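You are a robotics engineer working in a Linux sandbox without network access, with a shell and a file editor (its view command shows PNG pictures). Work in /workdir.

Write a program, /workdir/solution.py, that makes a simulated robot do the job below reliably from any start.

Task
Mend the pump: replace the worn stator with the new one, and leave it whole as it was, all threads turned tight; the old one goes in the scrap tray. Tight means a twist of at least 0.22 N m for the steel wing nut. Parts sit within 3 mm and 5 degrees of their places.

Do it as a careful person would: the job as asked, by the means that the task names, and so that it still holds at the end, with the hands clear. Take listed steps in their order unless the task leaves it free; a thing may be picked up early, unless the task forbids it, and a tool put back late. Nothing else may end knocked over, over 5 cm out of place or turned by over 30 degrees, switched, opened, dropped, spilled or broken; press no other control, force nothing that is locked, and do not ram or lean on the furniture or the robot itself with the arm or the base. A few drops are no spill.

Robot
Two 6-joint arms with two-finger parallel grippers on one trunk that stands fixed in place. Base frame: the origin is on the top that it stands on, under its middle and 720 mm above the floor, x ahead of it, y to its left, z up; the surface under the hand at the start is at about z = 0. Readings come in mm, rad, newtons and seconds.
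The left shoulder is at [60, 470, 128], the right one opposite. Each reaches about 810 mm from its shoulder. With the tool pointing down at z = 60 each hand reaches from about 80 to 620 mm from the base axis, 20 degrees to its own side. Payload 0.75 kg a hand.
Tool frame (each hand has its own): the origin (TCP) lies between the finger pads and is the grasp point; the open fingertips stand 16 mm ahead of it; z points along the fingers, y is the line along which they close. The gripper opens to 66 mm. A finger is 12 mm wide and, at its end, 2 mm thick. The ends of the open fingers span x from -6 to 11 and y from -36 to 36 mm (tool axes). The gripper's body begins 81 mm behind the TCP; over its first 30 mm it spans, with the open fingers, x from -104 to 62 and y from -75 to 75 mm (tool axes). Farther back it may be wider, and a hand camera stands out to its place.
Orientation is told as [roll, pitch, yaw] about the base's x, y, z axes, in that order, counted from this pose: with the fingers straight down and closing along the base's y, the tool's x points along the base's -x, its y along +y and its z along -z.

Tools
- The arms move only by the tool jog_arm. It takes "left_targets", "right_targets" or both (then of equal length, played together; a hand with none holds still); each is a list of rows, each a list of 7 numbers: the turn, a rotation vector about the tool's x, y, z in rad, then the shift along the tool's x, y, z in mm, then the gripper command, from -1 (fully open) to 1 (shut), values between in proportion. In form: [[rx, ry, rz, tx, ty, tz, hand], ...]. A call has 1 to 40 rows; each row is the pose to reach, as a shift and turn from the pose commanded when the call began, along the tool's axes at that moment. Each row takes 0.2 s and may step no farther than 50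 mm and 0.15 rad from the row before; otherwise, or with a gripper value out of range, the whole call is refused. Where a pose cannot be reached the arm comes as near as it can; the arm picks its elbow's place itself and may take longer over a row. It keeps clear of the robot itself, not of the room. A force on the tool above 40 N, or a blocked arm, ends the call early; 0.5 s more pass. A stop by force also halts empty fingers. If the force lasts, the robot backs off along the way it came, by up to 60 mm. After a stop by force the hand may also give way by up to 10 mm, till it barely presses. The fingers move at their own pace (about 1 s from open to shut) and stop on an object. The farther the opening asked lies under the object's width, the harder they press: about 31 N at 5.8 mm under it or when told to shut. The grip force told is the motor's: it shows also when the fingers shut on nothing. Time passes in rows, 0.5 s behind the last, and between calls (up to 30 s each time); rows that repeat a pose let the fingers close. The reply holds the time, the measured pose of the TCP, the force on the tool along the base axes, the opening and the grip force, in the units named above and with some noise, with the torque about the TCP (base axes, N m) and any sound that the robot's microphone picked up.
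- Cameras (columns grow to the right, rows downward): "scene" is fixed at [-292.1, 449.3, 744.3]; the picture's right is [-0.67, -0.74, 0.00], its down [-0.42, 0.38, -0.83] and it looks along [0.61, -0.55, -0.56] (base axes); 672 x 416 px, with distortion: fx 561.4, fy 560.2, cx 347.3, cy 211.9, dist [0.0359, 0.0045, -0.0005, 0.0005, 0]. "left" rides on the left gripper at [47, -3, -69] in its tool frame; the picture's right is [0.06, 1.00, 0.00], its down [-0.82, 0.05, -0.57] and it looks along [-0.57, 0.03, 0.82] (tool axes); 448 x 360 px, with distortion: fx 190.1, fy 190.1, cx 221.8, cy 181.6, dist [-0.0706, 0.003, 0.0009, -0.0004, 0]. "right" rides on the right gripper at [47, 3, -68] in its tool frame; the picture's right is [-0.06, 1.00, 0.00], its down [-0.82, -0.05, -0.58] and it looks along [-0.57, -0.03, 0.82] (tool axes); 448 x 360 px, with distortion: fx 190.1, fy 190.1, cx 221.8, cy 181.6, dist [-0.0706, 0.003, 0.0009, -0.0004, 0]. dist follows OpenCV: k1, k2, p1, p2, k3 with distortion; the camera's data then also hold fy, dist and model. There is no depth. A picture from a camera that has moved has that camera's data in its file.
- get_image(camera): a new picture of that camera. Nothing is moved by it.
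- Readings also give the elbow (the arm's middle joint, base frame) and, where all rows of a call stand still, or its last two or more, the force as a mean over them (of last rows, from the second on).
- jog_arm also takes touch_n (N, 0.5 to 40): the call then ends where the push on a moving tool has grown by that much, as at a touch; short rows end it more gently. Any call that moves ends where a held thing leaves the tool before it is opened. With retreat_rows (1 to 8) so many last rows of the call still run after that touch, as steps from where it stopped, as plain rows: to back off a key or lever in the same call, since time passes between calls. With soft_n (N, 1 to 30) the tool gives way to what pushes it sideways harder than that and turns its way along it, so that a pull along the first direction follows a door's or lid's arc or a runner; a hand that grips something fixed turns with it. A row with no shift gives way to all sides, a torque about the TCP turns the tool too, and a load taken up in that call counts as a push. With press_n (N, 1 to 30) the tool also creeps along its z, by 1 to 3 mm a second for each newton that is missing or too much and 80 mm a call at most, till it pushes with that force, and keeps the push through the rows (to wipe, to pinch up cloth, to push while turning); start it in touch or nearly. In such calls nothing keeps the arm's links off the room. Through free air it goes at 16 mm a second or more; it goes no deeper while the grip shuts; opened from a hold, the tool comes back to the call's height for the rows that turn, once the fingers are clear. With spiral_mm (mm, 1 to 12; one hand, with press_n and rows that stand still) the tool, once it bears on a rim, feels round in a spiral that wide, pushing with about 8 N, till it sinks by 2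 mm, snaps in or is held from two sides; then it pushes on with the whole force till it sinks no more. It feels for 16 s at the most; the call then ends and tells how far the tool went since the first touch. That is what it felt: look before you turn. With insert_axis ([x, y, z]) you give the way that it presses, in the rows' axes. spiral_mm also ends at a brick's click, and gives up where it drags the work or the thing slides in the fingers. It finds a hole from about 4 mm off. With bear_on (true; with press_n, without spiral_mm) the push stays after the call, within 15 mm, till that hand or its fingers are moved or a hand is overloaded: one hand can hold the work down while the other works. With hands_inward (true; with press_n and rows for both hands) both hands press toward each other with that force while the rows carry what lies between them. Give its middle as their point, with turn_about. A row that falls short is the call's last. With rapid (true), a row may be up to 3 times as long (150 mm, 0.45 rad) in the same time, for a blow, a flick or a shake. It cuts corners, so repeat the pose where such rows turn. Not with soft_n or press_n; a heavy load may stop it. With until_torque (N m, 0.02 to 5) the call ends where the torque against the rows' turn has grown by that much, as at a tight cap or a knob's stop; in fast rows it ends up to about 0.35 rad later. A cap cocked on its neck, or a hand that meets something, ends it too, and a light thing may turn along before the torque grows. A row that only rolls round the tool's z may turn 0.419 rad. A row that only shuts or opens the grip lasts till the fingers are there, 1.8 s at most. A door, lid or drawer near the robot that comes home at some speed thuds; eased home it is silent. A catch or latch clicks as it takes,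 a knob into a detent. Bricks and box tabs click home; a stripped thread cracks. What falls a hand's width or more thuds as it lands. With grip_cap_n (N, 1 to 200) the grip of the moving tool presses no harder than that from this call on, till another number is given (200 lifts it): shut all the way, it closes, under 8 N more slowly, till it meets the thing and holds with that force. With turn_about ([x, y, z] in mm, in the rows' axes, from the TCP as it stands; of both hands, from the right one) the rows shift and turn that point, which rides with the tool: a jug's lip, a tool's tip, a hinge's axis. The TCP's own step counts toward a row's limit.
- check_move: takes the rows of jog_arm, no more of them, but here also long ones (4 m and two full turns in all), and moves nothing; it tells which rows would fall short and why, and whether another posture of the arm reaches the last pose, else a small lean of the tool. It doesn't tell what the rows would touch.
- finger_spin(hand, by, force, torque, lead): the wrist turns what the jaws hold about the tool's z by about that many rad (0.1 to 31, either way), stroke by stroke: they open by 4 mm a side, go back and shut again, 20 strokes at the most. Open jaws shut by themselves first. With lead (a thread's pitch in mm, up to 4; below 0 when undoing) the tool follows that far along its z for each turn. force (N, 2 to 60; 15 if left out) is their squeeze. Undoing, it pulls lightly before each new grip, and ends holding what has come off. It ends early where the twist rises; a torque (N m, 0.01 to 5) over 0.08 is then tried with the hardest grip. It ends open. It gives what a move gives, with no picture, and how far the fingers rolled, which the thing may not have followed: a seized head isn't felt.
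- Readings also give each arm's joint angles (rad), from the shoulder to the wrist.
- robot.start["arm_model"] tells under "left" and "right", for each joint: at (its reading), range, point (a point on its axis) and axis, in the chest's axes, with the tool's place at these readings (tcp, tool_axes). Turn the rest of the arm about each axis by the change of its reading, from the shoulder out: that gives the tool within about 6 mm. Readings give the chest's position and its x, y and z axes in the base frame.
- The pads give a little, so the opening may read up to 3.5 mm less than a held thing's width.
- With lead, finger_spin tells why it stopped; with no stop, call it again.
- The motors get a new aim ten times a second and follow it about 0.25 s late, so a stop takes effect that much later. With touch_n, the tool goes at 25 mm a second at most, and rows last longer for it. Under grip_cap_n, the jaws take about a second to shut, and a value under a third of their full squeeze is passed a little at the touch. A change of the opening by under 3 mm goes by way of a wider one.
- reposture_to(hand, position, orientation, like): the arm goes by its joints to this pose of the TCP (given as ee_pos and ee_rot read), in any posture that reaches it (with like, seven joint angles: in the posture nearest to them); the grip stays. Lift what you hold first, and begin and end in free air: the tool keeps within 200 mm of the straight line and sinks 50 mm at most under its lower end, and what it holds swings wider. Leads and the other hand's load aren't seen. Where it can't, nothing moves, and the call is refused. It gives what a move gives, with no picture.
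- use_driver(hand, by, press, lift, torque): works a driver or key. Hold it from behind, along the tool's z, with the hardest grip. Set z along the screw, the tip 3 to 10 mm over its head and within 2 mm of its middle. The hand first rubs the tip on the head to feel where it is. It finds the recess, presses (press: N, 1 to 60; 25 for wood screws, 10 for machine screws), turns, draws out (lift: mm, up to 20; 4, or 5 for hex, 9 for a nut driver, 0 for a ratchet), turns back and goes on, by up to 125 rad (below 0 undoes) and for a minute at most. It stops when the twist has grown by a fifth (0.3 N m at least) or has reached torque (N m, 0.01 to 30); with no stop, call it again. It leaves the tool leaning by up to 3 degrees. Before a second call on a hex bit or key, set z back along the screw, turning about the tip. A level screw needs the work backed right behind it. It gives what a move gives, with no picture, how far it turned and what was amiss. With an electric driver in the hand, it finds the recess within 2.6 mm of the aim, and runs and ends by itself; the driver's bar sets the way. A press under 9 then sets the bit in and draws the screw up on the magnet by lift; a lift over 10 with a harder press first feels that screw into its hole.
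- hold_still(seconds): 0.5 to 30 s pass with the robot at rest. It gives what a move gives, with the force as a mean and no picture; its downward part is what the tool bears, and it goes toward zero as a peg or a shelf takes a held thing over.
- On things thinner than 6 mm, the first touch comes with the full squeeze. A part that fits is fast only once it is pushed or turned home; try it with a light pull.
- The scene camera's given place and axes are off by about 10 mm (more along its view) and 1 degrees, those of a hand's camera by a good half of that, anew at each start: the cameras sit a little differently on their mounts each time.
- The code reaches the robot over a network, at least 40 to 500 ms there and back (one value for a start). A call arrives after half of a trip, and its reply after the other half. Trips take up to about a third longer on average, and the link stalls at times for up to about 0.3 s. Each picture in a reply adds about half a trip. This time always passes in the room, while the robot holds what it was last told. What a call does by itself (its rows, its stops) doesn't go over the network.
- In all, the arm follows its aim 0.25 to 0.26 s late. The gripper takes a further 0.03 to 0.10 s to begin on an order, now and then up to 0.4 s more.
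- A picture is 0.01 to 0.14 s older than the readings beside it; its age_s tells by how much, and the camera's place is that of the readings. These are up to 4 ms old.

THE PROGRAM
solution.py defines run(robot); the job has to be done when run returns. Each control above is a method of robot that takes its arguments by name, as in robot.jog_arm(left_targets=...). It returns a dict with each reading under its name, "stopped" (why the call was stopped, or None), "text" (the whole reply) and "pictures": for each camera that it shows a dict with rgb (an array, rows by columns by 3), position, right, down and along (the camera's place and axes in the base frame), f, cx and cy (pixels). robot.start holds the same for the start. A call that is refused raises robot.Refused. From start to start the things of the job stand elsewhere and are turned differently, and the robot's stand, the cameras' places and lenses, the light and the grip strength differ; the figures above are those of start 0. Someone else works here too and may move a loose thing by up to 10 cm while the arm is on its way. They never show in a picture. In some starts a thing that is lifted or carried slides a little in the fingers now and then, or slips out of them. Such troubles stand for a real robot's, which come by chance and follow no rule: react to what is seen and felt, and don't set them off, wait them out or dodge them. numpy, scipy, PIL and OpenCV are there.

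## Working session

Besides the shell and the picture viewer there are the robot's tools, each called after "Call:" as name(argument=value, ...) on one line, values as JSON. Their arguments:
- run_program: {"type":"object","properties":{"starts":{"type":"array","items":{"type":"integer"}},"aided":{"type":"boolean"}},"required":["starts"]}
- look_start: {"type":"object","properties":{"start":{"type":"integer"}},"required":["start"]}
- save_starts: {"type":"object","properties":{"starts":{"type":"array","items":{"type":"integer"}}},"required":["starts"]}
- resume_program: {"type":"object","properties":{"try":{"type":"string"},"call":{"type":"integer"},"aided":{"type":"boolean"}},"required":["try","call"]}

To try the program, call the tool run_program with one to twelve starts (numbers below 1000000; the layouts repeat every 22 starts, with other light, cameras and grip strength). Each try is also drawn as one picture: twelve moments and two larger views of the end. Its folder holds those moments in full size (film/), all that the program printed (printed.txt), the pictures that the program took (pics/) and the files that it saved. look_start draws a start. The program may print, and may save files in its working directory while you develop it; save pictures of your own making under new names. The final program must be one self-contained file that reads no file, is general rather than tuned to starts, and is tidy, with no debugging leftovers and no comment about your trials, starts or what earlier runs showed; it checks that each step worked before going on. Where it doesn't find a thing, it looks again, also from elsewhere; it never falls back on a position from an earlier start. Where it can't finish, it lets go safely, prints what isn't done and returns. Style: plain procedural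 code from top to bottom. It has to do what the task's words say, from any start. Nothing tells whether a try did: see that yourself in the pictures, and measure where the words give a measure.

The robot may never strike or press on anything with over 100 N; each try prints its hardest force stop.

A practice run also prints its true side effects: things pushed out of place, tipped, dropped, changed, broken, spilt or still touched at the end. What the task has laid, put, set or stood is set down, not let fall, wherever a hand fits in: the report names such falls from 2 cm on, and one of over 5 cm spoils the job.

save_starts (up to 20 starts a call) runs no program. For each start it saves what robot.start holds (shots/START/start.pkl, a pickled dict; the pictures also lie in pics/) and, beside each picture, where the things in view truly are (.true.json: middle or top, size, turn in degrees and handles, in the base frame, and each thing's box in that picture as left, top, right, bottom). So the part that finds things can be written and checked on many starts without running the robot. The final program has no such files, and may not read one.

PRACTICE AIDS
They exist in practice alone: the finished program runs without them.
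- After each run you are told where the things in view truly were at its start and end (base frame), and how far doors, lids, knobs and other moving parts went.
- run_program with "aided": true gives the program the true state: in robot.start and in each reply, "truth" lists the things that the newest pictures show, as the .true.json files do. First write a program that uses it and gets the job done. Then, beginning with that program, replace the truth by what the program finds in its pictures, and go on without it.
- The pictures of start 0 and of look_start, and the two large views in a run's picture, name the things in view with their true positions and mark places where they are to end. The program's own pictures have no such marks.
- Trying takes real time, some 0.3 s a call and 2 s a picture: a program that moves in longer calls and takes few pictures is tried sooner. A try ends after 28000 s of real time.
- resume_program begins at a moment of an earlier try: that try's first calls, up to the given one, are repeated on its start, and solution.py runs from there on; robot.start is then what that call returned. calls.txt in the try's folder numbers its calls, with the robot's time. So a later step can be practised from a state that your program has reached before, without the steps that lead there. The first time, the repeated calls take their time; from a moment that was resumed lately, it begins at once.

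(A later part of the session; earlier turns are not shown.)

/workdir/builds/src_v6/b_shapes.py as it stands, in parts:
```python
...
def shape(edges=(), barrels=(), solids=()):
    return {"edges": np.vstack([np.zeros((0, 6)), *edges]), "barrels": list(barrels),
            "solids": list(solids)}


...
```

View /workdir/ends_033.png

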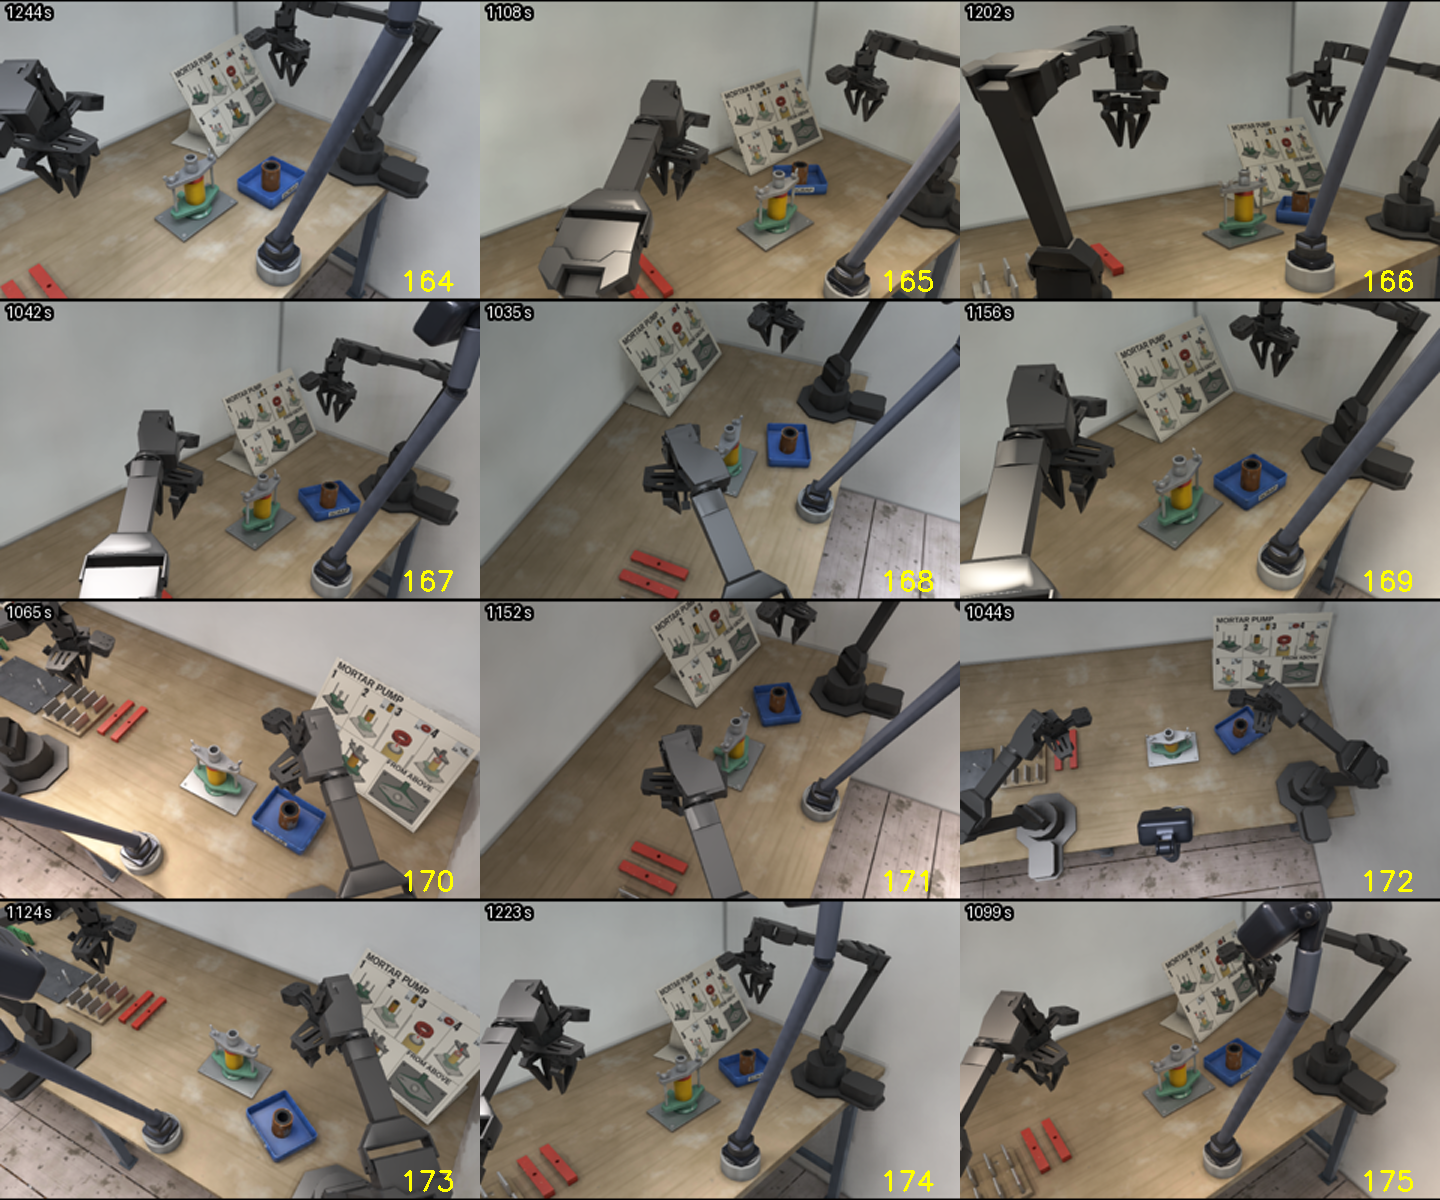

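View /workdir/last_168.png

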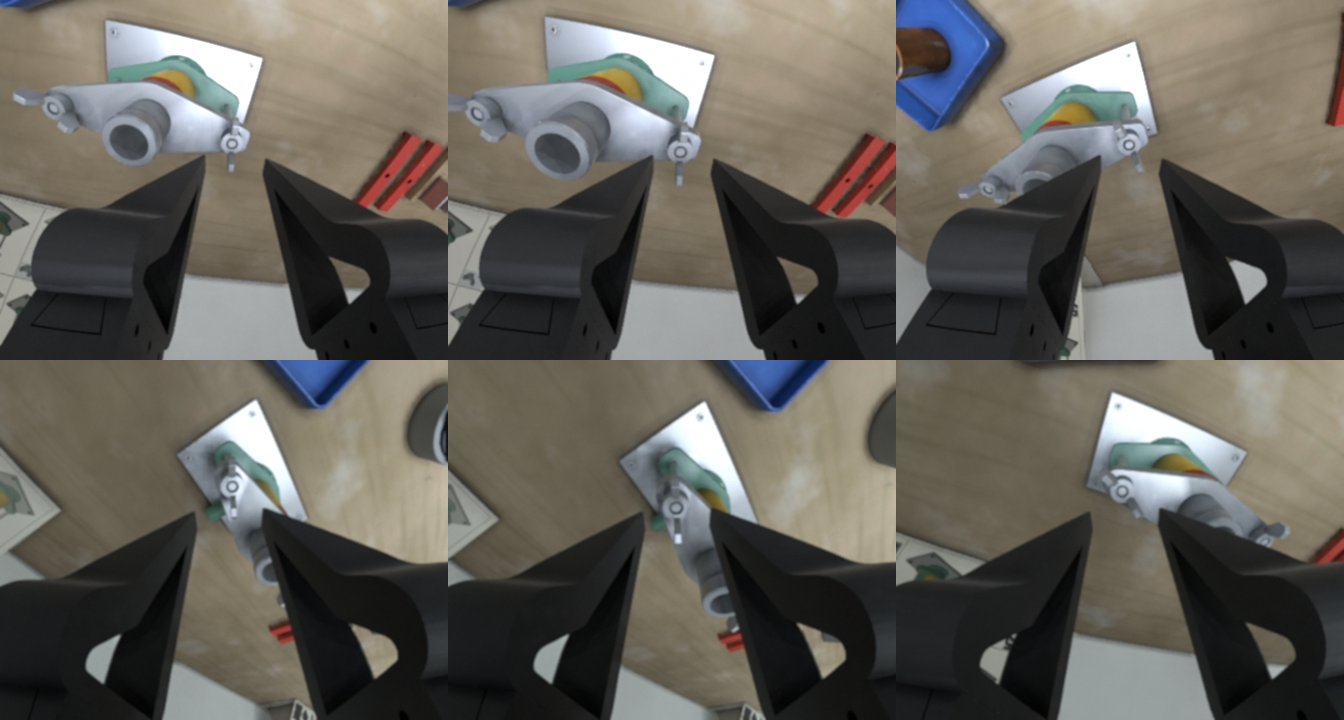

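Call:
run_program(starts=[176,177,178,179,180,181,182,183,184,185,186,187])

```text
start 176: the program ran to its end; ended at 1108 s after 704 calls; force stops 0; side effects: none; picture: runs/034_start176/film.png
truly, at the start (base frame, mm): new stator middle [370.0, 200.0, 36.0], turned -101.0 degrees; pump seal ring middle [277.0, 0.0, 122.0], turned -90.0 degrees; pump outlet flange middle [277.0, 0.0, 153.0], turned -90.0 degrees; steel wing nut middle [277.0, 62.0, 151.0], turned -90.0 degrees; steel wing nut middle [277.0, -62.0, 151.0], turned -90.0 degrees; worn stator middle [277.0, 0.0, 80.0], turned -90.0 degrees; scrap tray top [219.0, -249.0, 4.0], turned -120.0 degrees; scrap tray middle [219.0, -249.0, 20.0], turned -120.0 degrees; mould yoke middle [325.0, 369.0, 9.0], turned -90.0 degrees; mould yoke middle [325.0, 425.0, 9.0], turned -90.0 degrees
truly, at the end (base frame, mm): new stator middle [277.0, -1.0, 80.0], turned -114.0 degrees; pump seal ring middle [277.0, 0.0, 122.0], turned -150.0 degrees; pump outlet flange middle [276.0, 0.0, 153.0], turned -90.0 degrees; steel wing nut middle [277.0, 62.0, 151.0], turned -118.0 degrees; steel wing nut middle [277.0, -62.0, 152.0], turned -15.0 degrees; worn stator middle [219.0, -250.0, 40.0], turned -91.0 degrees; scrap tray top [219.0, -249.0, 4.0], turned -120.0 degrees; scrap tray middle [219.0, -249.0, 20.0], turned -120.0 degrees; mould yoke middle [325.0, 369.0, 9.0], turned -90.0 degrees; mould yoke middle [325.0, 425.0, 9.0], turned -90.0 degrees; mould partition middle [242.0, 487.0, 29.0], turned -90.0 degrees; mould partition middle [328.0, 487.0, 29.0], turned -90.0 degrees; mould partition middle [242.0, 529.0, 29.0], turned -90.0 degrees; mould partition middle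 [328.0, 529.0, 29.0], turned -90.0 degrees; mould partition middle [242.0, 571.0, 29.0], turned -90.0 degrees; pump leaflet middle [537.0, -417.0, 133.0], turned -88.0 degrees
The wing nuts bear a twist of 0.48 and 0.50 N m.
The pump is mended.

start 177: the program ran to its end; ended at 1033 s after 657 calls; force stops 0; side effects: none; picture: runs/034_start177/film.png
truly, at the start (base frame, mm): new stator middle [244.0, 181.0, 36.0], turned -68.0 degrees; pump seal ring middle [277.0, -50.0, 122.0], turned -90.0 degrees; pump outlet flange middle [277.0, -50.0, 153.0], turned -90.0 degrees; steel wing nut middle [277.0, 12.0, 151.0], turned -90.0 degrees; steel wing nut middle [277.0, -112.0, 151.0], turned -90.0 degrees; worn stator middle [277.0, -50.0, 80.0], turned -90.0 degrees; scrap tray top [370.0, -260.0, 4.0], turned -120.0 degrees; scrap tray middle [370.0, -260.0, 20.0], turned -120.0 degrees; mould yoke middle [325.0, 319.0, 9.0], turned -90.0 degrees; mould yoke middle [325.0, 375.0, 9.0], turned -90.0 degrees; pump leaflet middle [606.0, -390.0, 133.0], turned -87.0 degrees
truly, at the end (base frame, mm): new stator middle [278.0, -50.0, 80.0], turned -74.0 degrees; pump seal ring middle [277.0, -49.0, 122.0], turned -90.0 degrees; pump outlet flange middle [277.0, -50.0, 153.0], turned -91.0 degrees; steel wing nut middle [277.0, 12.0, 151.0], turned -114.0 degrees; steel wing nut middle [277.0, -112.0, 152.0], turned -29.0 degrees; worn stator middle [373.0, -261.0, 40.0], turned -120.0 degrees; scrap tray top [370.0, -259.0, 4.0], turned -120.0 degrees; mould yoke middle [325.0, 319.0, 9.0], turned -90.0 degrees; mould partition middle [242.0, 437.0, 29.0], turned -90.0 degrees; mould yoke middle [325.0, 375.0, 9.0], turned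 -90.0 degrees; mould partition middle [328.0, 437.0, 29.0], turned -90.0 degrees; scrap tray middle [370.0, -259.0, 20.0], turned -120.0 degrees; mould partition middle [242.0, 479.0, 29.0], turned -90.0 degrees; mould partition middle [328.0, 479.0, 29.0], turned -90.0 degrees; mould partition middle [242.0, 521.0, 29.0], turned -90.0 degrees; mould partition middle [328.0, 521.0, 29.0], turned -90.0 degrees
The wing nuts bear a twist of 0.52 and 0.48 N m.
The pump is mended.

start 178: the program ran to its end; ended at 1143 s after 659 calls; force stops 0; side effects: none; picture: runs/034_start178/film.png
truly, at the start (base frame, mm): new stator middle [167.0, 153.0, 36.0], turned -101.0 degrees; pump outlet flange middle [277.0, -50.0, 153.0], turned -90.0 degrees; steel wing nut middle [277.0, 12.0, 151.0], turned -90.0 degrees; steel wing nut middle [277.0, -112.0, 151.0], turned -90.0 degrees; worn stator middle [277.0, -50.0, 80.0], turned -90.0 degrees; scrap tray top [315.0, -291.0, 4.0], turned -54.0 degrees; scrap tray middle [315.0, -291.0, 20.0], turned -54.0 degrees; mould yoke middle [325.0, 319.0, 9.0], turned -90.0 degrees; mould yoke middle [325.0, 375.0, 9.0], turned -90.0 degrees; pump leaflet middle [583.0, -421.0, 133.0], turned -93.0 degrees
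truly, at the end (base frame, mm): new stator middle [277.0, -50.0, 80.0], turned -86.0 degrees; pump outlet flange middle [277.0, -50.0, 153.0], turned -91.0 degrees; steel wing nut middle [277.0, 12.0, 151.0], turned -118.0 degrees; steel wing nut middle [277.0, -112.0, 152.0], turned -24.0 degrees; worn stator middle [318.0, -291.0, 40.0], turned -114.0 degrees; mould partition middle [242.0, 437.0, 29.0], turned -90.0 degrees; scrap tray middle [315.0, -291.0, 20.0], turned -54.0 degrees; mould yoke middle [325.0, 319.0, 9.0], turned -90.0 degrees; mould yoke middle [325.0, 375.0, 9.0], turned -90.0 degrees; mould partition middle [328.0, 437.0, 29.0], turned -90.0 degrees; mould partition middle [242.0, 479.0, 29.0], turned -90.0 degrees; mould partition middle [328.0, 479.0, 29.0], turned -90.0 degrees; mould partition middle [242.0, 521.0, 29.0], turned -90.0 degrees; mould partition middle [328.0, 521.0, 29.0], turned -90.0 degrees; mould partition middle [242.0, 563.0, 29.0], turned -90.0 degrees; mould partition middle [328.0, 563.0, 29.0], turned -90.0 degrees
The wing nuts bear a twist of 0.56 and 0.46 N m.
The pump is mended.

start 179: the program ran to its end; ended at 1251 s after 769 calls; force stops 0; side effects: none; picture: runs/034_start179/film.png
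truly, at the start (base frame, mm): new stator middle [214.0, 215.0, 36.0], turned -106.0 degrees; pump seal ring middle [277.0, 0.0, 122.0], turned -90.0 degrees; pump outlet flange middle [277.0, 0.0, 153.0], turned -90.0 degrees; steel wing nut middle [277.0, 62.0, 151.0], turned -90.0 degrees; steel wing nut middle [277.0, -62.0, 151.0], turned -90.0 degrees; worn stator middle [277.0, 0.0, 80.0], turned -90.0 degrees; scrap tray top [323.0, -268.0, 4.0], turned -84.0 degrees; scrap tray middle [323.0, -268.0, 20.0], turned -84.0 degrees; mould yoke middle [325.0, 369.0, 9.0], turned -90.0 degrees
truly, at the end (base frame, mm): new stator middle [277.0, -1.0, 80.0], turned -106.0 degrees; pump seal ring middle [276.0, 0.0, 122.0], turned -60.0 degrees; pump outlet flange middle [276.0, 0.0, 153.0], turned -90.0 degrees; steel wing nut middle [277.0, 62.0, 151.0], turned -134.0 degrees; steel wing nut middle [277.0, -62.0, 152.0], turned -21.0 degrees; worn stator middle [322.0, -276.0, 40.0], turned -115.0 degrees; scrap tray top [323.0, -268.0, 4.0], turned -84.0 degrees; scrap tray middle [323.0, -268.0, 20.0], turned -84.0 degrees; mould yoke middle [325.0, 369.0, 9.0], turned -90.0 degrees; mould partition middle [242.0, 487.0, 29.0], turned -90.0 degrees; mould yoke middle [325.0, 425.0, 9.0], turned -90.0 degrees; mould partition middle [328.0, 487.0, 29.0], turned -90.0 degrees; mould partition middle [242.0, 529.0, 29.0], turned -90.0 degrees; mould partition middle [328.0, 529.0, 29.0], turned -90.0 degrees; mould partition middle [242.0, 571.0, 29.0], turned -90.0 degrees; mould partition middle [328.0, 571.0, 29.0], turned -90.0 degrees
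The right wing nut has slipped from the fingers.
The outlet flange has slipped from the fingers.
The left wing nut has slipped from the fingers.
The wing nuts bear a twist of 0.48 and 0.46 N m.
The pump is mended.

start 180: the program ran to its end; ended at 1070 s after 661 calls; force stops 0; side effects: none; picture: runs/034_start180/film.png
truly, at the start (base frame, mm): new stator middle [262.0, 150.0, 36.0], turned -81.0 degrees; pump seal ring middle [277.0, -50.0, 122.0], turned -90.0 degrees; pump outlet flange middle [277.0, -50.0, 153.0], turned -90.0 degrees; steel wing nut middle [277.0, 12.0, 151.0], turned -90.0 degrees; steel wing nut middle [277.0, -112.0, 151.0], turned -90.0 degrees; worn stator middle [277.0, -50.0, 80.0], turned -90.0 degrees; scrap tray top [232.0, -282.0, 4.0], turned -64.0 degrees; scrap tray middle [232.0, -282.0, 20.0], turned -64.0 degrees; mould yoke middle [325.0, 319.0, 9.0], turned -90.0 degrees; mould yoke middle [325.0, 375.0, 9.0], turned -90.0 degrees; pump leaflet middle [577.0, -394.0, 133.0], turned -79.0 degrees
truly, at the end (base frame, mm): new stator middle [277.0, -49.0, 80.0], turned -79.0 degrees; pump seal ring middle [276.0, -49.0, 122.0], turned -90.0 degrees; pump outlet flange middle [276.0, -50.0, 153.0], turned -90.0 degrees; steel wing nut middle [277.0, 12.0, 151.0], turned -113.0 degrees; steel wing nut middle [277.0, -112.0, 152.0], turned -28.0 degrees; worn stator middle [236.0, -280.0, 40.0], turned -110.0 degrees; scrap tray top [232.0, -282.0, 4.0], turned -64.0 degrees; scrap tray middle [232.0, -282.0, 20.0], turned -64.0 degrees; mould partition middle [242.0, 437.0, 29.0], turned -90.0 degrees; mould yoke middle [325.0, 319.0, 9.0], turned -90.0 degrees; mould yoke middle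 [325.0, 375.0, 9.0], turned -90.0 degrees; mould partition middle [328.0, 437.0, 29.0], turned -90.0 degrees; mould partition middle [242.0, 479.0, 29.0], turned -90.0 degrees; mould partition middle [328.0, 479.0, 29.0], turned -90.0 degrees; mould partition middle [242.0, 521.0, 29.0], turned -90.0 degrees; mould partition middle [328.0, 521.0, 29.0], turned -90.0 degrees
The wing nuts bear a twist of 0.64 and 0.47 N m.
The pump is mended.

start 181: the program ran to its end; ended at 1195 s after 709 calls; force stops 0; side effects: none; picture: runs/034_start181/film.png
truly, at the start (base frame, mm): new stator middle [313.0, 222.0, 36.0], turned -106.0 degrees; pump seal ring middle [277.0, 0.0, 122.0], turned -90.0 degrees; pump outlet flange middle [277.0, 0.0, 153.0], turned -90.0 degrees; steel wing nut middle [277.0, 62.0, 151.0], turned -90.0 degrees; steel wing nut middle [277.0, -62.0, 151.0], turned -90.0 degrees; worn stator middle [277.0, 0.0, 80.0], turned -90.0 degrees; scrap tray top [291.0, -244.0, 4.0], turned -79.0 degrees; scrap tray middle [291.0, -244.0, 20.0], turned -79.0 degrees; mould yoke middle [325.0, 369.0, 9.0], turned -90.0 degrees; pump leaflet middle [505.0, -407.0, 133.0], turned -85.0 degrees
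truly, at the end (base frame, mm): new stator middle [277.0, 0.0, 80.0], turned -121.0 degrees; pump seal ring middle [278.0, 0.0, 122.0], turned -91.0 degrees; pump outlet flange middle [277.0, -1.0, 153.0], turned -90.0 degrees; steel wing nut middle [277.0, 62.0, 151.0], turned -106.0 degrees; steel wing nut middle [277.0, -62.0, 152.0], turned -29.0 degrees; worn stator middle [291.0, -243.0, 40.0], turned -104.0 degrees; scrap tray middle [291.0, -244.0, 20.0], turned -79.0 degrees; mould yoke middle [325.0, 369.0, 9.0], turned -90.0 degrees; mould yoke middle [325.0, 425.0, 9.0], turned -90.0 degrees; mould partition middle [242.0, 487.0, 29.0], turned -90.0 degrees; mould partition middle [328.0, 487.0, 29.0], turned -90.0 degrees; mould partition middle [242.0, 529.0, 29.0], turned -90.0 degrees; pump leaflet middle [505.0, -407.0, 133.0], turned -85.0 degrees; mould partition middle [328.0, 529.0, 29.0], turned -90.0 degrees; mould partition middle [242.0, 571.0, 29.0], turned -90.0 degrees; mould partition middle [328.0, 571.0, 29.0], turned -90.0 degrees
The worn stator has slipped from the fingers.
The wing nuts bear a twist of 0.46 and 0.47 N m.
The pump is mended.

start 182: the program ran to its end; ended at 1026 s after 648 calls; force stops 0; side effects: none; picture: runs/034_start182/film.png
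truly, at the start (base frame, mm): new stator middle [282.0, 140.0, 36.0], turned -91.0 degrees; pump outlet flange middle [277.0, -50.0, 153.0], turned -90.0 degrees; steel wing nut middle [277.0, 12.0, 151.0], turned -90.0 degrees; steel wing nut middle [277.0, -112.0, 151.0], turned -90.0 degrees; worn stator middle [277.0, -50.0, 80.0], turned -90.0 degrees; scrap tray top [353.0, -284.0, 4.0], turned -69.0 degrees; scrap tray middle [353.0, -284.0, 20.0], turned -69.0 degrees; mould yoke middle [325.0, 319.0, 9.0], turned -90.0 degrees; mould yoke middle [325.0, 375.0, 9.0], turned -90.0 degrees
truly, at the end (base frame, mm): new stator middle [277.0, -51.0, 80.0], turned -95.0 degrees; pump outlet flange middle [277.0, -49.0, 153.0], turned -91.0 degrees; steel wing nut middle [277.0, 12.0, 151.0], turned 66.0 degrees; steel wing nut middle [277.0, -112.0, 152.0], turned -18.0 degrees; worn stator middle [352.0, -286.0, 40.0], turned -114.0 degrees; scrap tray top [354.0, -284.0, 4.0], turned -69.0 degrees; mould partition middle [242.0, 437.0, 29.0], turned -90.0 degrees; mould yoke middle [325.0, 319.0, 9.0], turned -90.0 degrees; scrap tray middle [354.0, -284.0, 20.0], turned -69.0 degrees; mould yoke middle [325.0, 375.0, 9.0], turned -90.0 degrees; mould partition middle [328.0, 437.0, 29.0], turned -90.0 degrees; mould partition middle [242.0, 479.0, 29.0], turned -90.0 degrees; mould partition middle [328.0, 479.0, 29.0], turned -90.0 degrees; mould partition middle [242.0, 521.0, 29.0], turned -90.0 degrees; mould partition middle [328.0, 521.0, 29.0], turned -90.0 degrees; mould partition middle [242.0, 563.0, 29.0], turned -90.0 degrees
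The wing nuts bear a twist of 0.55 and 0.47 N m.
The pump is mended.

start 183: the program ran to its end; ended at 1164 s after 639 calls; force stops 0; side effects: none; picture: runs/034_start183/film.png
truly, at the start (base frame, mm): new stator middle [381.0, 196.0, 36.0], turned -122.0 degrees; pump seal ring middle [277.0, 0.0, 122.0], turned -90.0 degrees; pump outlet flange middle [277.0, 0.0, 153.0], turned -90.0 degrees; steel wing nut middle [277.0, 62.0, 151.0], turned -90.0 degrees; steel wing nut middle [277.0, -62.0, 151.0], turned -90.0 degrees; worn stator middle [277.0, 0.0, 80.0], turned -90.0 degrees; scrap tray top [139.0, -174.0, 4.0], turned -68.0 degrees; scrap tray middle [139.0, -174.0, 20.0], turned -68.0 degrees; mould yoke middle [325.0, 369.0, 9.0], turned -90.0 degrees
truly, at the end (base frame, mm): new stator middle [277.0, -1.0, 80.0], turned -136.0 degrees; pump seal ring middle [277.0, -1.0, 122.0], turned -106.0 degrees; pump outlet flange middle [276.0, -1.0, 153.0], turned -90.0 degrees; steel wing nut middle [277.0, 62.0, 151.0], turned -109.0 degrees; steel wing nut middle [277.0, -62.0, 152.0], turned -35.0 degrees; worn stator middle [141.0, -177.0, 40.0], turned -68.0 degrees; scrap tray top [139.0, -174.0, 4.0], turned -68.0 degrees; mould yoke middle [325.0, 369.0, 9.0], turned -90.0 degrees; mould yoke middle [325.0, 425.0, 9.0], turned -90.0 degrees; mould partition middle [242.0, 487.0, 29.0], turned -90.0 degrees; scrap tray middle [139.0, -174.0, 20.0], turned -68.0 degrees; mould partition middle [328.0, 487.0, 29.0], turned -90.0 degrees; mould partition middle [242.0, 529.0, 29.0], turned -90.0 degrees; mould partition middle [328.0, 529.0, 29.0], turned -90.0 degrees; mould partition middle [242.0, 571.0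, 29.0], turned -90.0 degrees; mould partition middle [328.0, 571.0, 29.0], turned -90.0 degrees
The wing nuts bear a twist of 0.64 and 0.47 N m.
The pump is mended.

start 184: the program ran to its end; ended at 1188 s after 705 calls; force stops 0; side effects: none; picture: runs/034_start184/film.png
truly, at the start (base frame, mm): new stator middle [175.0, 154.0, 36.0], turned -96.0 degrees; pump seal ring middle [277.0, -50.0, 122.0], turned -90.0 degrees; pump outlet flange middle [277.0, -50.0, 153.0], turned -90.0 degrees; steel wing nut middle [277.0, 12.0, 151.0], turned -90.0 degrees; steel wing nut middle [277.0, -112.0, 151.0], turned -90.0 degrees; worn stator middle [277.0, -50.0, 80.0], turned -90.0 degrees; scrap tray top [217.0, -263.0, 4.0], turned -70.0 degrees; mould partition middle [328.0, 479.0, 29.0], turned -90.0 degrees; mould partition middle [328.0, 437.0, 29.0], turned -90.0 degrees; mould partition middle [242.0, 479.0, 29.0], turned -90.0 degrees; mould partition middle [328.0, 521.0, 29.0], turned -90.0 degrees; mould partition middle [242.0, 437.0, 29.0], turned -90.0 degrees; mould partition middle [242.0, 521.0, 29.0], turned -90.0 degrees; mould partition middle [328.0, 563.0, 29.0], turned -90.0 degrees; mould partition middle [242.0, 563.0, 29.0], turned -90.0 degrees; mould yoke middle [325.0, 375.0, 9.0], turned -90.0 degrees
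truly, at the end (base frame, mm): new stator middle [278.0, -51.0, 80.0], turned -79.0 degrees; pump seal ring middle [276.0, -50.0, 122.0], turned -90.0 degrees; pump outlet flange middle [276.0, -50.0, 153.0], turned -90.0 degrees; steel wing nut middle [277.0, 12.0, 151.0], turned -117.0 degrees; steel wing nut middle [277.0, -112.0, 152.0], turned -22.0 degrees; worn stator middle [214.0, -266.0, 40.0], turned -99.0 degrees; scrap tray top [217.0, -263.0, 4.0], turned -70.0 degrees; scrap tray middle [217.0, -263.0, 20.0], turned -70.0 degrees; mould yoke middle [325.0, 319.0, 9.0], turned -90.0 degrees; mould partition middle [242.0, 437.0, 29.0], turned -90.0 degrees; mould yoke middle [325.0, 375.0, 9.0], turned -90.0 degrees; mould partition middle [328.0, 437.0, 29.0], turned -90.0 degrees; mould partition middle [242.0, 479.0, 29.0], turned -90.0 degrees; mould partition middle [328.0, 479.0, 29.0], turned -90.0 degrees; mould partition middle [242.0, 521.0, 29.0], turned -90.0 degrees; mould partition middle [328.0, 521.0, 29.0], turned -90.0 degrees
The wing nuts bear a twist of 0.55 and 0.49 N m.
The pump is mended.

start 185: the program ran to its end; ended at 1091 s after 667 calls; force stops 0; side effects: none; picture: runs/034_start185/film.png
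truly, at the start (base frame, mm): new stator middle [206.0, 192.0, 36.0], turned -68.0 degrees; pump seal ring middle [277.0, 0.0, 122.0], turned -90.0 degrees; pump outlet flange middle [277.0, 0.0, 153.0], turned -90.0 degrees; steel wing nut middle [277.0, 62.0, 151.0], turned -90.0 degrees; steel wing nut middle [277.0, -62.0, 151.0], turned -90.0 degrees; worn stator middle [277.0, 0.0, 80.0], turned -90.0 degrees; scrap tray top [302.0, -259.0, 4.0], turned -101.0 degrees; scrap tray middle [302.0, -259.0, 20.0], turned -101.0 degrees; mould yoke middle [325.0, 369.0, 9.0], turned -90.0 degrees
truly, at the end (base frame, mm): new stator middle [277.0, 0.0, 80.0], turned -68.0 degrees; pump seal ring middle [278.0, 1.0, 122.0], turned -91.0 degrees; pump outlet flange middle [276.0, 0.0, 153.0], turned -90.0 degrees; steel wing nut middle [277.0, 62.0, 151.0], turned -111.0 degrees; steel wing nut middle [277.0, -62.0, 152.0], turned -13.0 degrees; worn stator middle [303.0, -256.0, 40.0], turned -102.0 degrees; scrap tray top [302.0, -259.0, 4.0], turned -101.0 degrees; scrap tray middle [302.0, -259.0, 20.0], turned -101.0 degrees; mould yoke middle [325.0, 369.0, 9.0], turned -90.0 degrees; mould yoke middle [325.0, 425.0, 9.0], turned -90.0 degrees; mould partition middle [242.0, 487.0, 29.0], turned -90.0 degrees; mould partition middle [328.0, 487.0, 29.0], turned -90.0 degrees; mould partition middle [242.0, 529.0, 29.0], turned -90.0 degrees; mould partition middle [328.0, 529.0, 29.0], turned -90.0 degrees; mould partition middle [242.0, 571.0, 29.0], turned -90.0 degrees; mould partition middle [328.0, 571.0, 29.0], turned -90.0 degrees
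The wing nuts bear a twist of 0.57 and 0.47 N m.
The pump is mended.

start 186: the program ran to its end; ended at 1051 s after 683 calls; force stops 0; side effects: none; picture: runs/034_start186/film.png
truly, at the start (base frame, mm): new stator middle [196.0, 204.0, 36.0], turned -72.0 degrees; pump seal ring middle [277.0, 0.0, 122.0], turned -90.0 degrees; pump outlet flange middle [277.0, 0.0, 153.0], turned -90.0 degrees; steel wing nut middle [277.0, 62.0, 151.0], turned -90.0 degrees; steel wing nut middle [277.0, -62.0, 151.0], turned -90.0 degrees; worn stator middle [277.0, 0.0, 80.0], turned -90.0 degrees; scrap tray top [193.0, -210.0, 4.0], turned -90.0 degrees; scrap tray middle [193.0, -210.0, 20.0], turned -90.0 degrees; mould yoke middle [325.0, 369.0, 9.0], turned -90.0 degrees; mould yoke middle [325.0, 425.0, 9.0], turned -90.0 degrees
truly, at the end (base frame, mm): new stator middle [277.0, 0.0, 80.0], turned -74.0 degrees; pump seal ring middle [277.0, 0.0, 122.0], turned -105.0 degrees; pump outlet flange middle [277.0, 0.0, 153.0], turned -91.0 degrees; steel wing nut middle [277.0, 62.0, 151.0], turned -102.0 degrees; steel wing nut middle [277.0, -62.0, 152.0], turned -29.0 degrees; worn stator middle [195.0, -212.0, 40.0], turned -89.0 degrees; scrap tray middle [194.0, -210.0, 20.0], turned -90.0 degrees; mould yoke middle [325.0, 369.0, 9.0], turned -90.0 degrees; mould partition middle [242.0, 487.0, 29.0], turned -90.0 degrees; mould yoke middle [325.0, 425.0, 9.0], turned -90.0 degrees; mould partition middle [328.0, 487.0, 29.0], turned -90.0 degrees; mould partition middle [242.0, 529.0, 29.0], turned -90.0 degrees; mould partition middle [328.0, 529.0, 29.0], turned -90.0 degrees; mould partition middle [242.0, 571.0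, 29.0], turned -90.0 degrees; pump leaflet middle [551.0, -386.0, 133.0], turned -77.0 degrees; mould partition middle [328.0, 571.0, 29.0], turned -90.0 degrees
The wing nuts bear a twist of 0.50 and 0.46 N m.
The pump is mended.

start 187: the program ran to its end; ended at 1177 s after 640 calls; force stops 0; side effects: none; picture: runs/034_start187/film.png
truly, at the start (base frame, mm): new stator middle [327.0, 141.0, 36.0], turned -100.0 degrees; pump seal ring middle [277.0, -50.0, 122.0], turned -90.0 degrees; pump outlet flange middle [277.0, -50.0, 153.0], turned -90.0 degrees; steel wing nut middle [277.0, 12.0, 151.0], turned -90.0 degrees; steel wing nut middle [277.0, -112.0, 151.0], turned -90.0 degrees; worn stator middle [277.0, -50.0, 80.0], turned -90.0 degrees; scrap tray top [388.0, -266.0, 4.0], turned -126.0 degrees; mould partition middle [328.0, 479.0, 29.0], turned -90.0 degrees; mould partition middle [328.0, 437.0, 29.0], turned -90.0 degrees; mould partition middle [242.0, 479.0, 29.0], turned -90.0 degrees; mould partition middle [328.0, 521.0, 29.0], turned -90.0 degrees; mould partition middle [242.0, 437.0, 29.0], turned -90.0 degrees; mould partition middle [242.0, 521.0, 29.0], turned -90.0 degrees; mould partition middle [328.0, 563.0, 29.0], turned -90.0 degrees; mould partition middle [242.0, 563.0, 29.0], turned -90.0 degrees; mould yoke middle [325.0, 375.0, 9.0], turned -90.0 degrees
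truly, at the end (base frame, mm): new stator middle [278.0, -51.0, 80.0], turned -116.0 degrees; pump seal ring middle [277.0, -51.0, 122.0], turned -91.0 degrees; pump outlet flange middle [277.0, -50.0, 153.0], turned -91.0 degrees; steel wing nut middle [277.0, 12.0, 151.0], turned -114.0 degrees; steel wing nut middle [277.0, -112.0, 152.0], turned -28.0 degrees; worn stator middle [390.0, -267.0, 40.0], turned -112.0 degrees; scrap tray top [388.0, -266.0, 4.0], turned -126.0 degrees; mould partition middle [242.0, 437.0, 29.0], turned -90.0 degrees; mould yoke middle [325.0, 319.0, 9.0], turned -90.0 degrees; mould yoke middle [325.0, 375.0, 9.0], turned -90.0 degrees; mould partition middle [328.0, 437.0, 29.0], turned -90.0 degrees; mould partition middle [242.0, 479.0, 29.0], turned -90.0 degrees; scrap tray middle [388.0, -266.0, 20.0], turned -126.0 degrees; mould partition middle [328.0, 479.0, 29.0], turned -90.0 degrees; mould partition middle [242.0, 521.0, 29.0], turned -90.0 degrees; mould partition middle [328.0, 521.0, 29.0], turned -90.0 degrees
The wing nuts bear a twist of 0.48 and 0.48 N m.
The pump is mended.
```

```bash
cd /workdir && cmp solution.py builds/v6.py && echo same && python3 - <<'EOF'
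import cv2,numpy as np,glob
tiles=[]
for s in range(176,188):
    im=cv2.imread(f'runs/034_start{s}/film.png')[400:600,960:1280]
    im=cv2.resize(im,(440,275),interpolation=cv2.INTER_CUBIC)
    cv2.putText(im,str(s),(370,265),cv2.FONT_HERSHEY_SIMPLEX,0.9,(0,255,255),2); tiles.append(im)
cv2.imwrite('ends_034.png',np.vstack([np.hstack(tiles[i:i+3]) for i in range(0,12,3)]))
rows=[]
for s in (178,182):
    ps=sorted(glob.glob(f'runs/034_start{s}/pics/*.png'),key=lambda p:int(p.split('/')[-1].split('_')[0]))
    ims=[cv2.imread(p) for p in (ps[-6],ps[-4],ps[-1])]
    cv2.putText(ims[0],str(s),(10,350),cv2.FONT_HERSHEY_SIMPLEX,0.9,(0,255,255),2); rows.append(np.hstack(ims))
cv2.imwrite('rings_034.png',np.vstack(rows))
EOF
```

```text
same
```

View /workdir/ends_034.png

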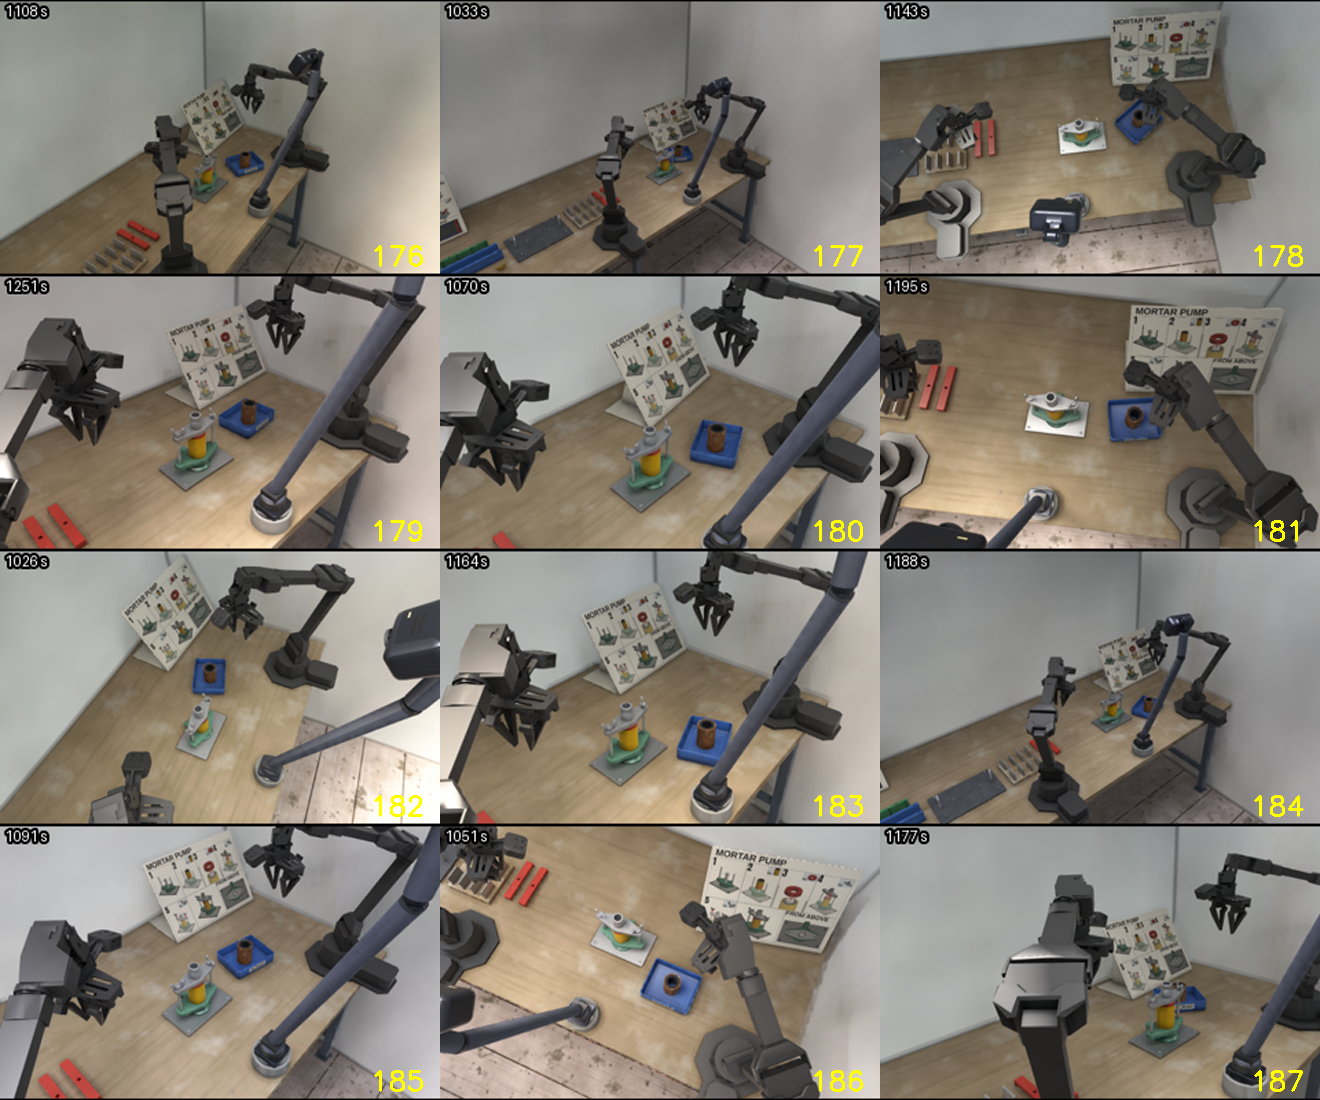

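View /workdir/rings_034.png

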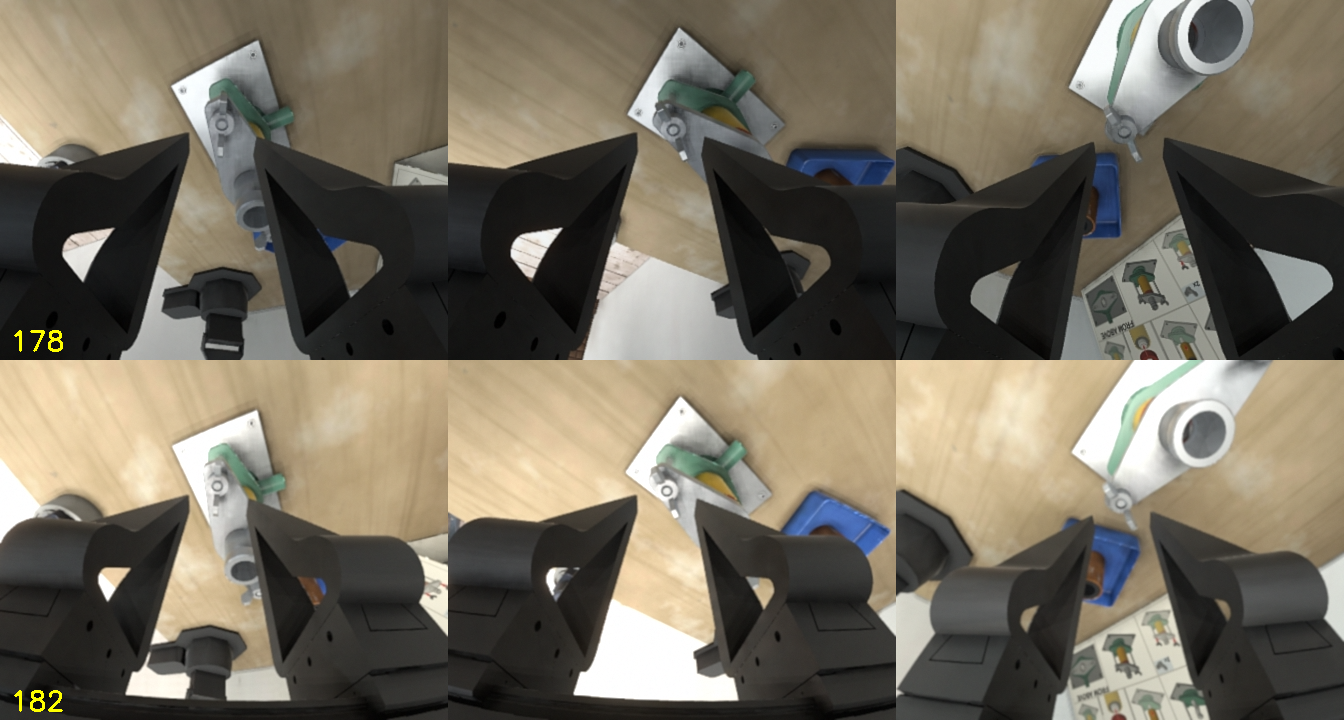

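```bash
cd /workdir && python3 - <<'EOF'
import cv2,numpy as np,glob
rows=[]
for s in (178,182):
    ps=sorted(glob.glob(f'runs/034_start{s}/pics/*.png'),key=lambda p:int(p.split('/')[-1].split('_')[0]))
    keep=[]
    for p in ps[len(ps)//2:]:
        im=cv2.imread(p)
        if im.shape[:2]!=(360,448): continue
        b,g,r=im.astype(int).transpose(2,0,1)
        if ((r>1.9*g)&(r>1.9*b)&(r>80)&(abs(g-b)<18)).sum()>250: keep.append((p,im))
    keep=keep[-12:]
    tiles=[]
    for p,im in keep:
        t=cv2.resize(im,(224,180),interpolation=cv2.INTER_AREA); cv2.putText(t,f"{s} {p.split('/')[-1][:-4]}",(3,174),cv2.FONT_HERSHEY_SIMPLEX,0.5,(0,255,255),1); tiles.append(t)
    tiles+=[np.zeros((180,224,3),np.uint8)]*(12-len(tiles))
    rows+=[np.hstack(tiles[:6]),np.hstack(tiles[6:])]
cv2.imwrite('rings_034b.png',np.vstack(rows))
EOF
```

```text
(no output)
```

View /workdir/rings_034b.png

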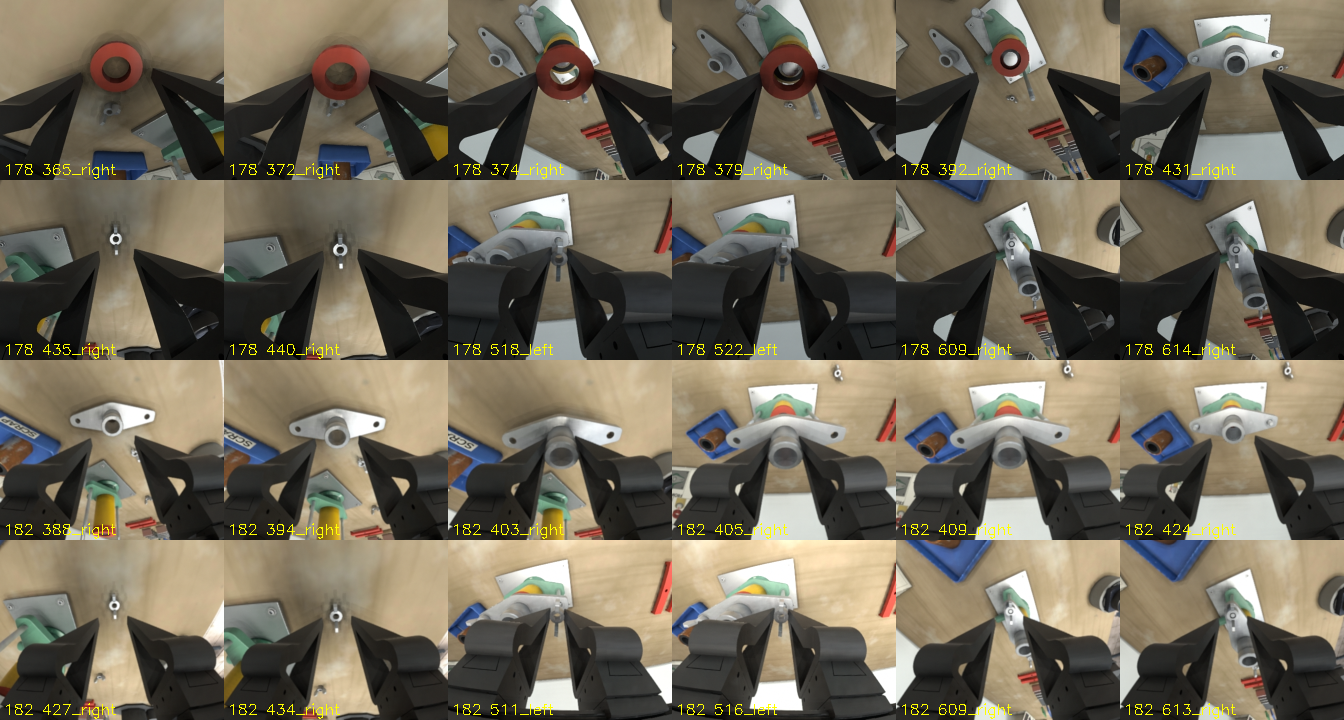

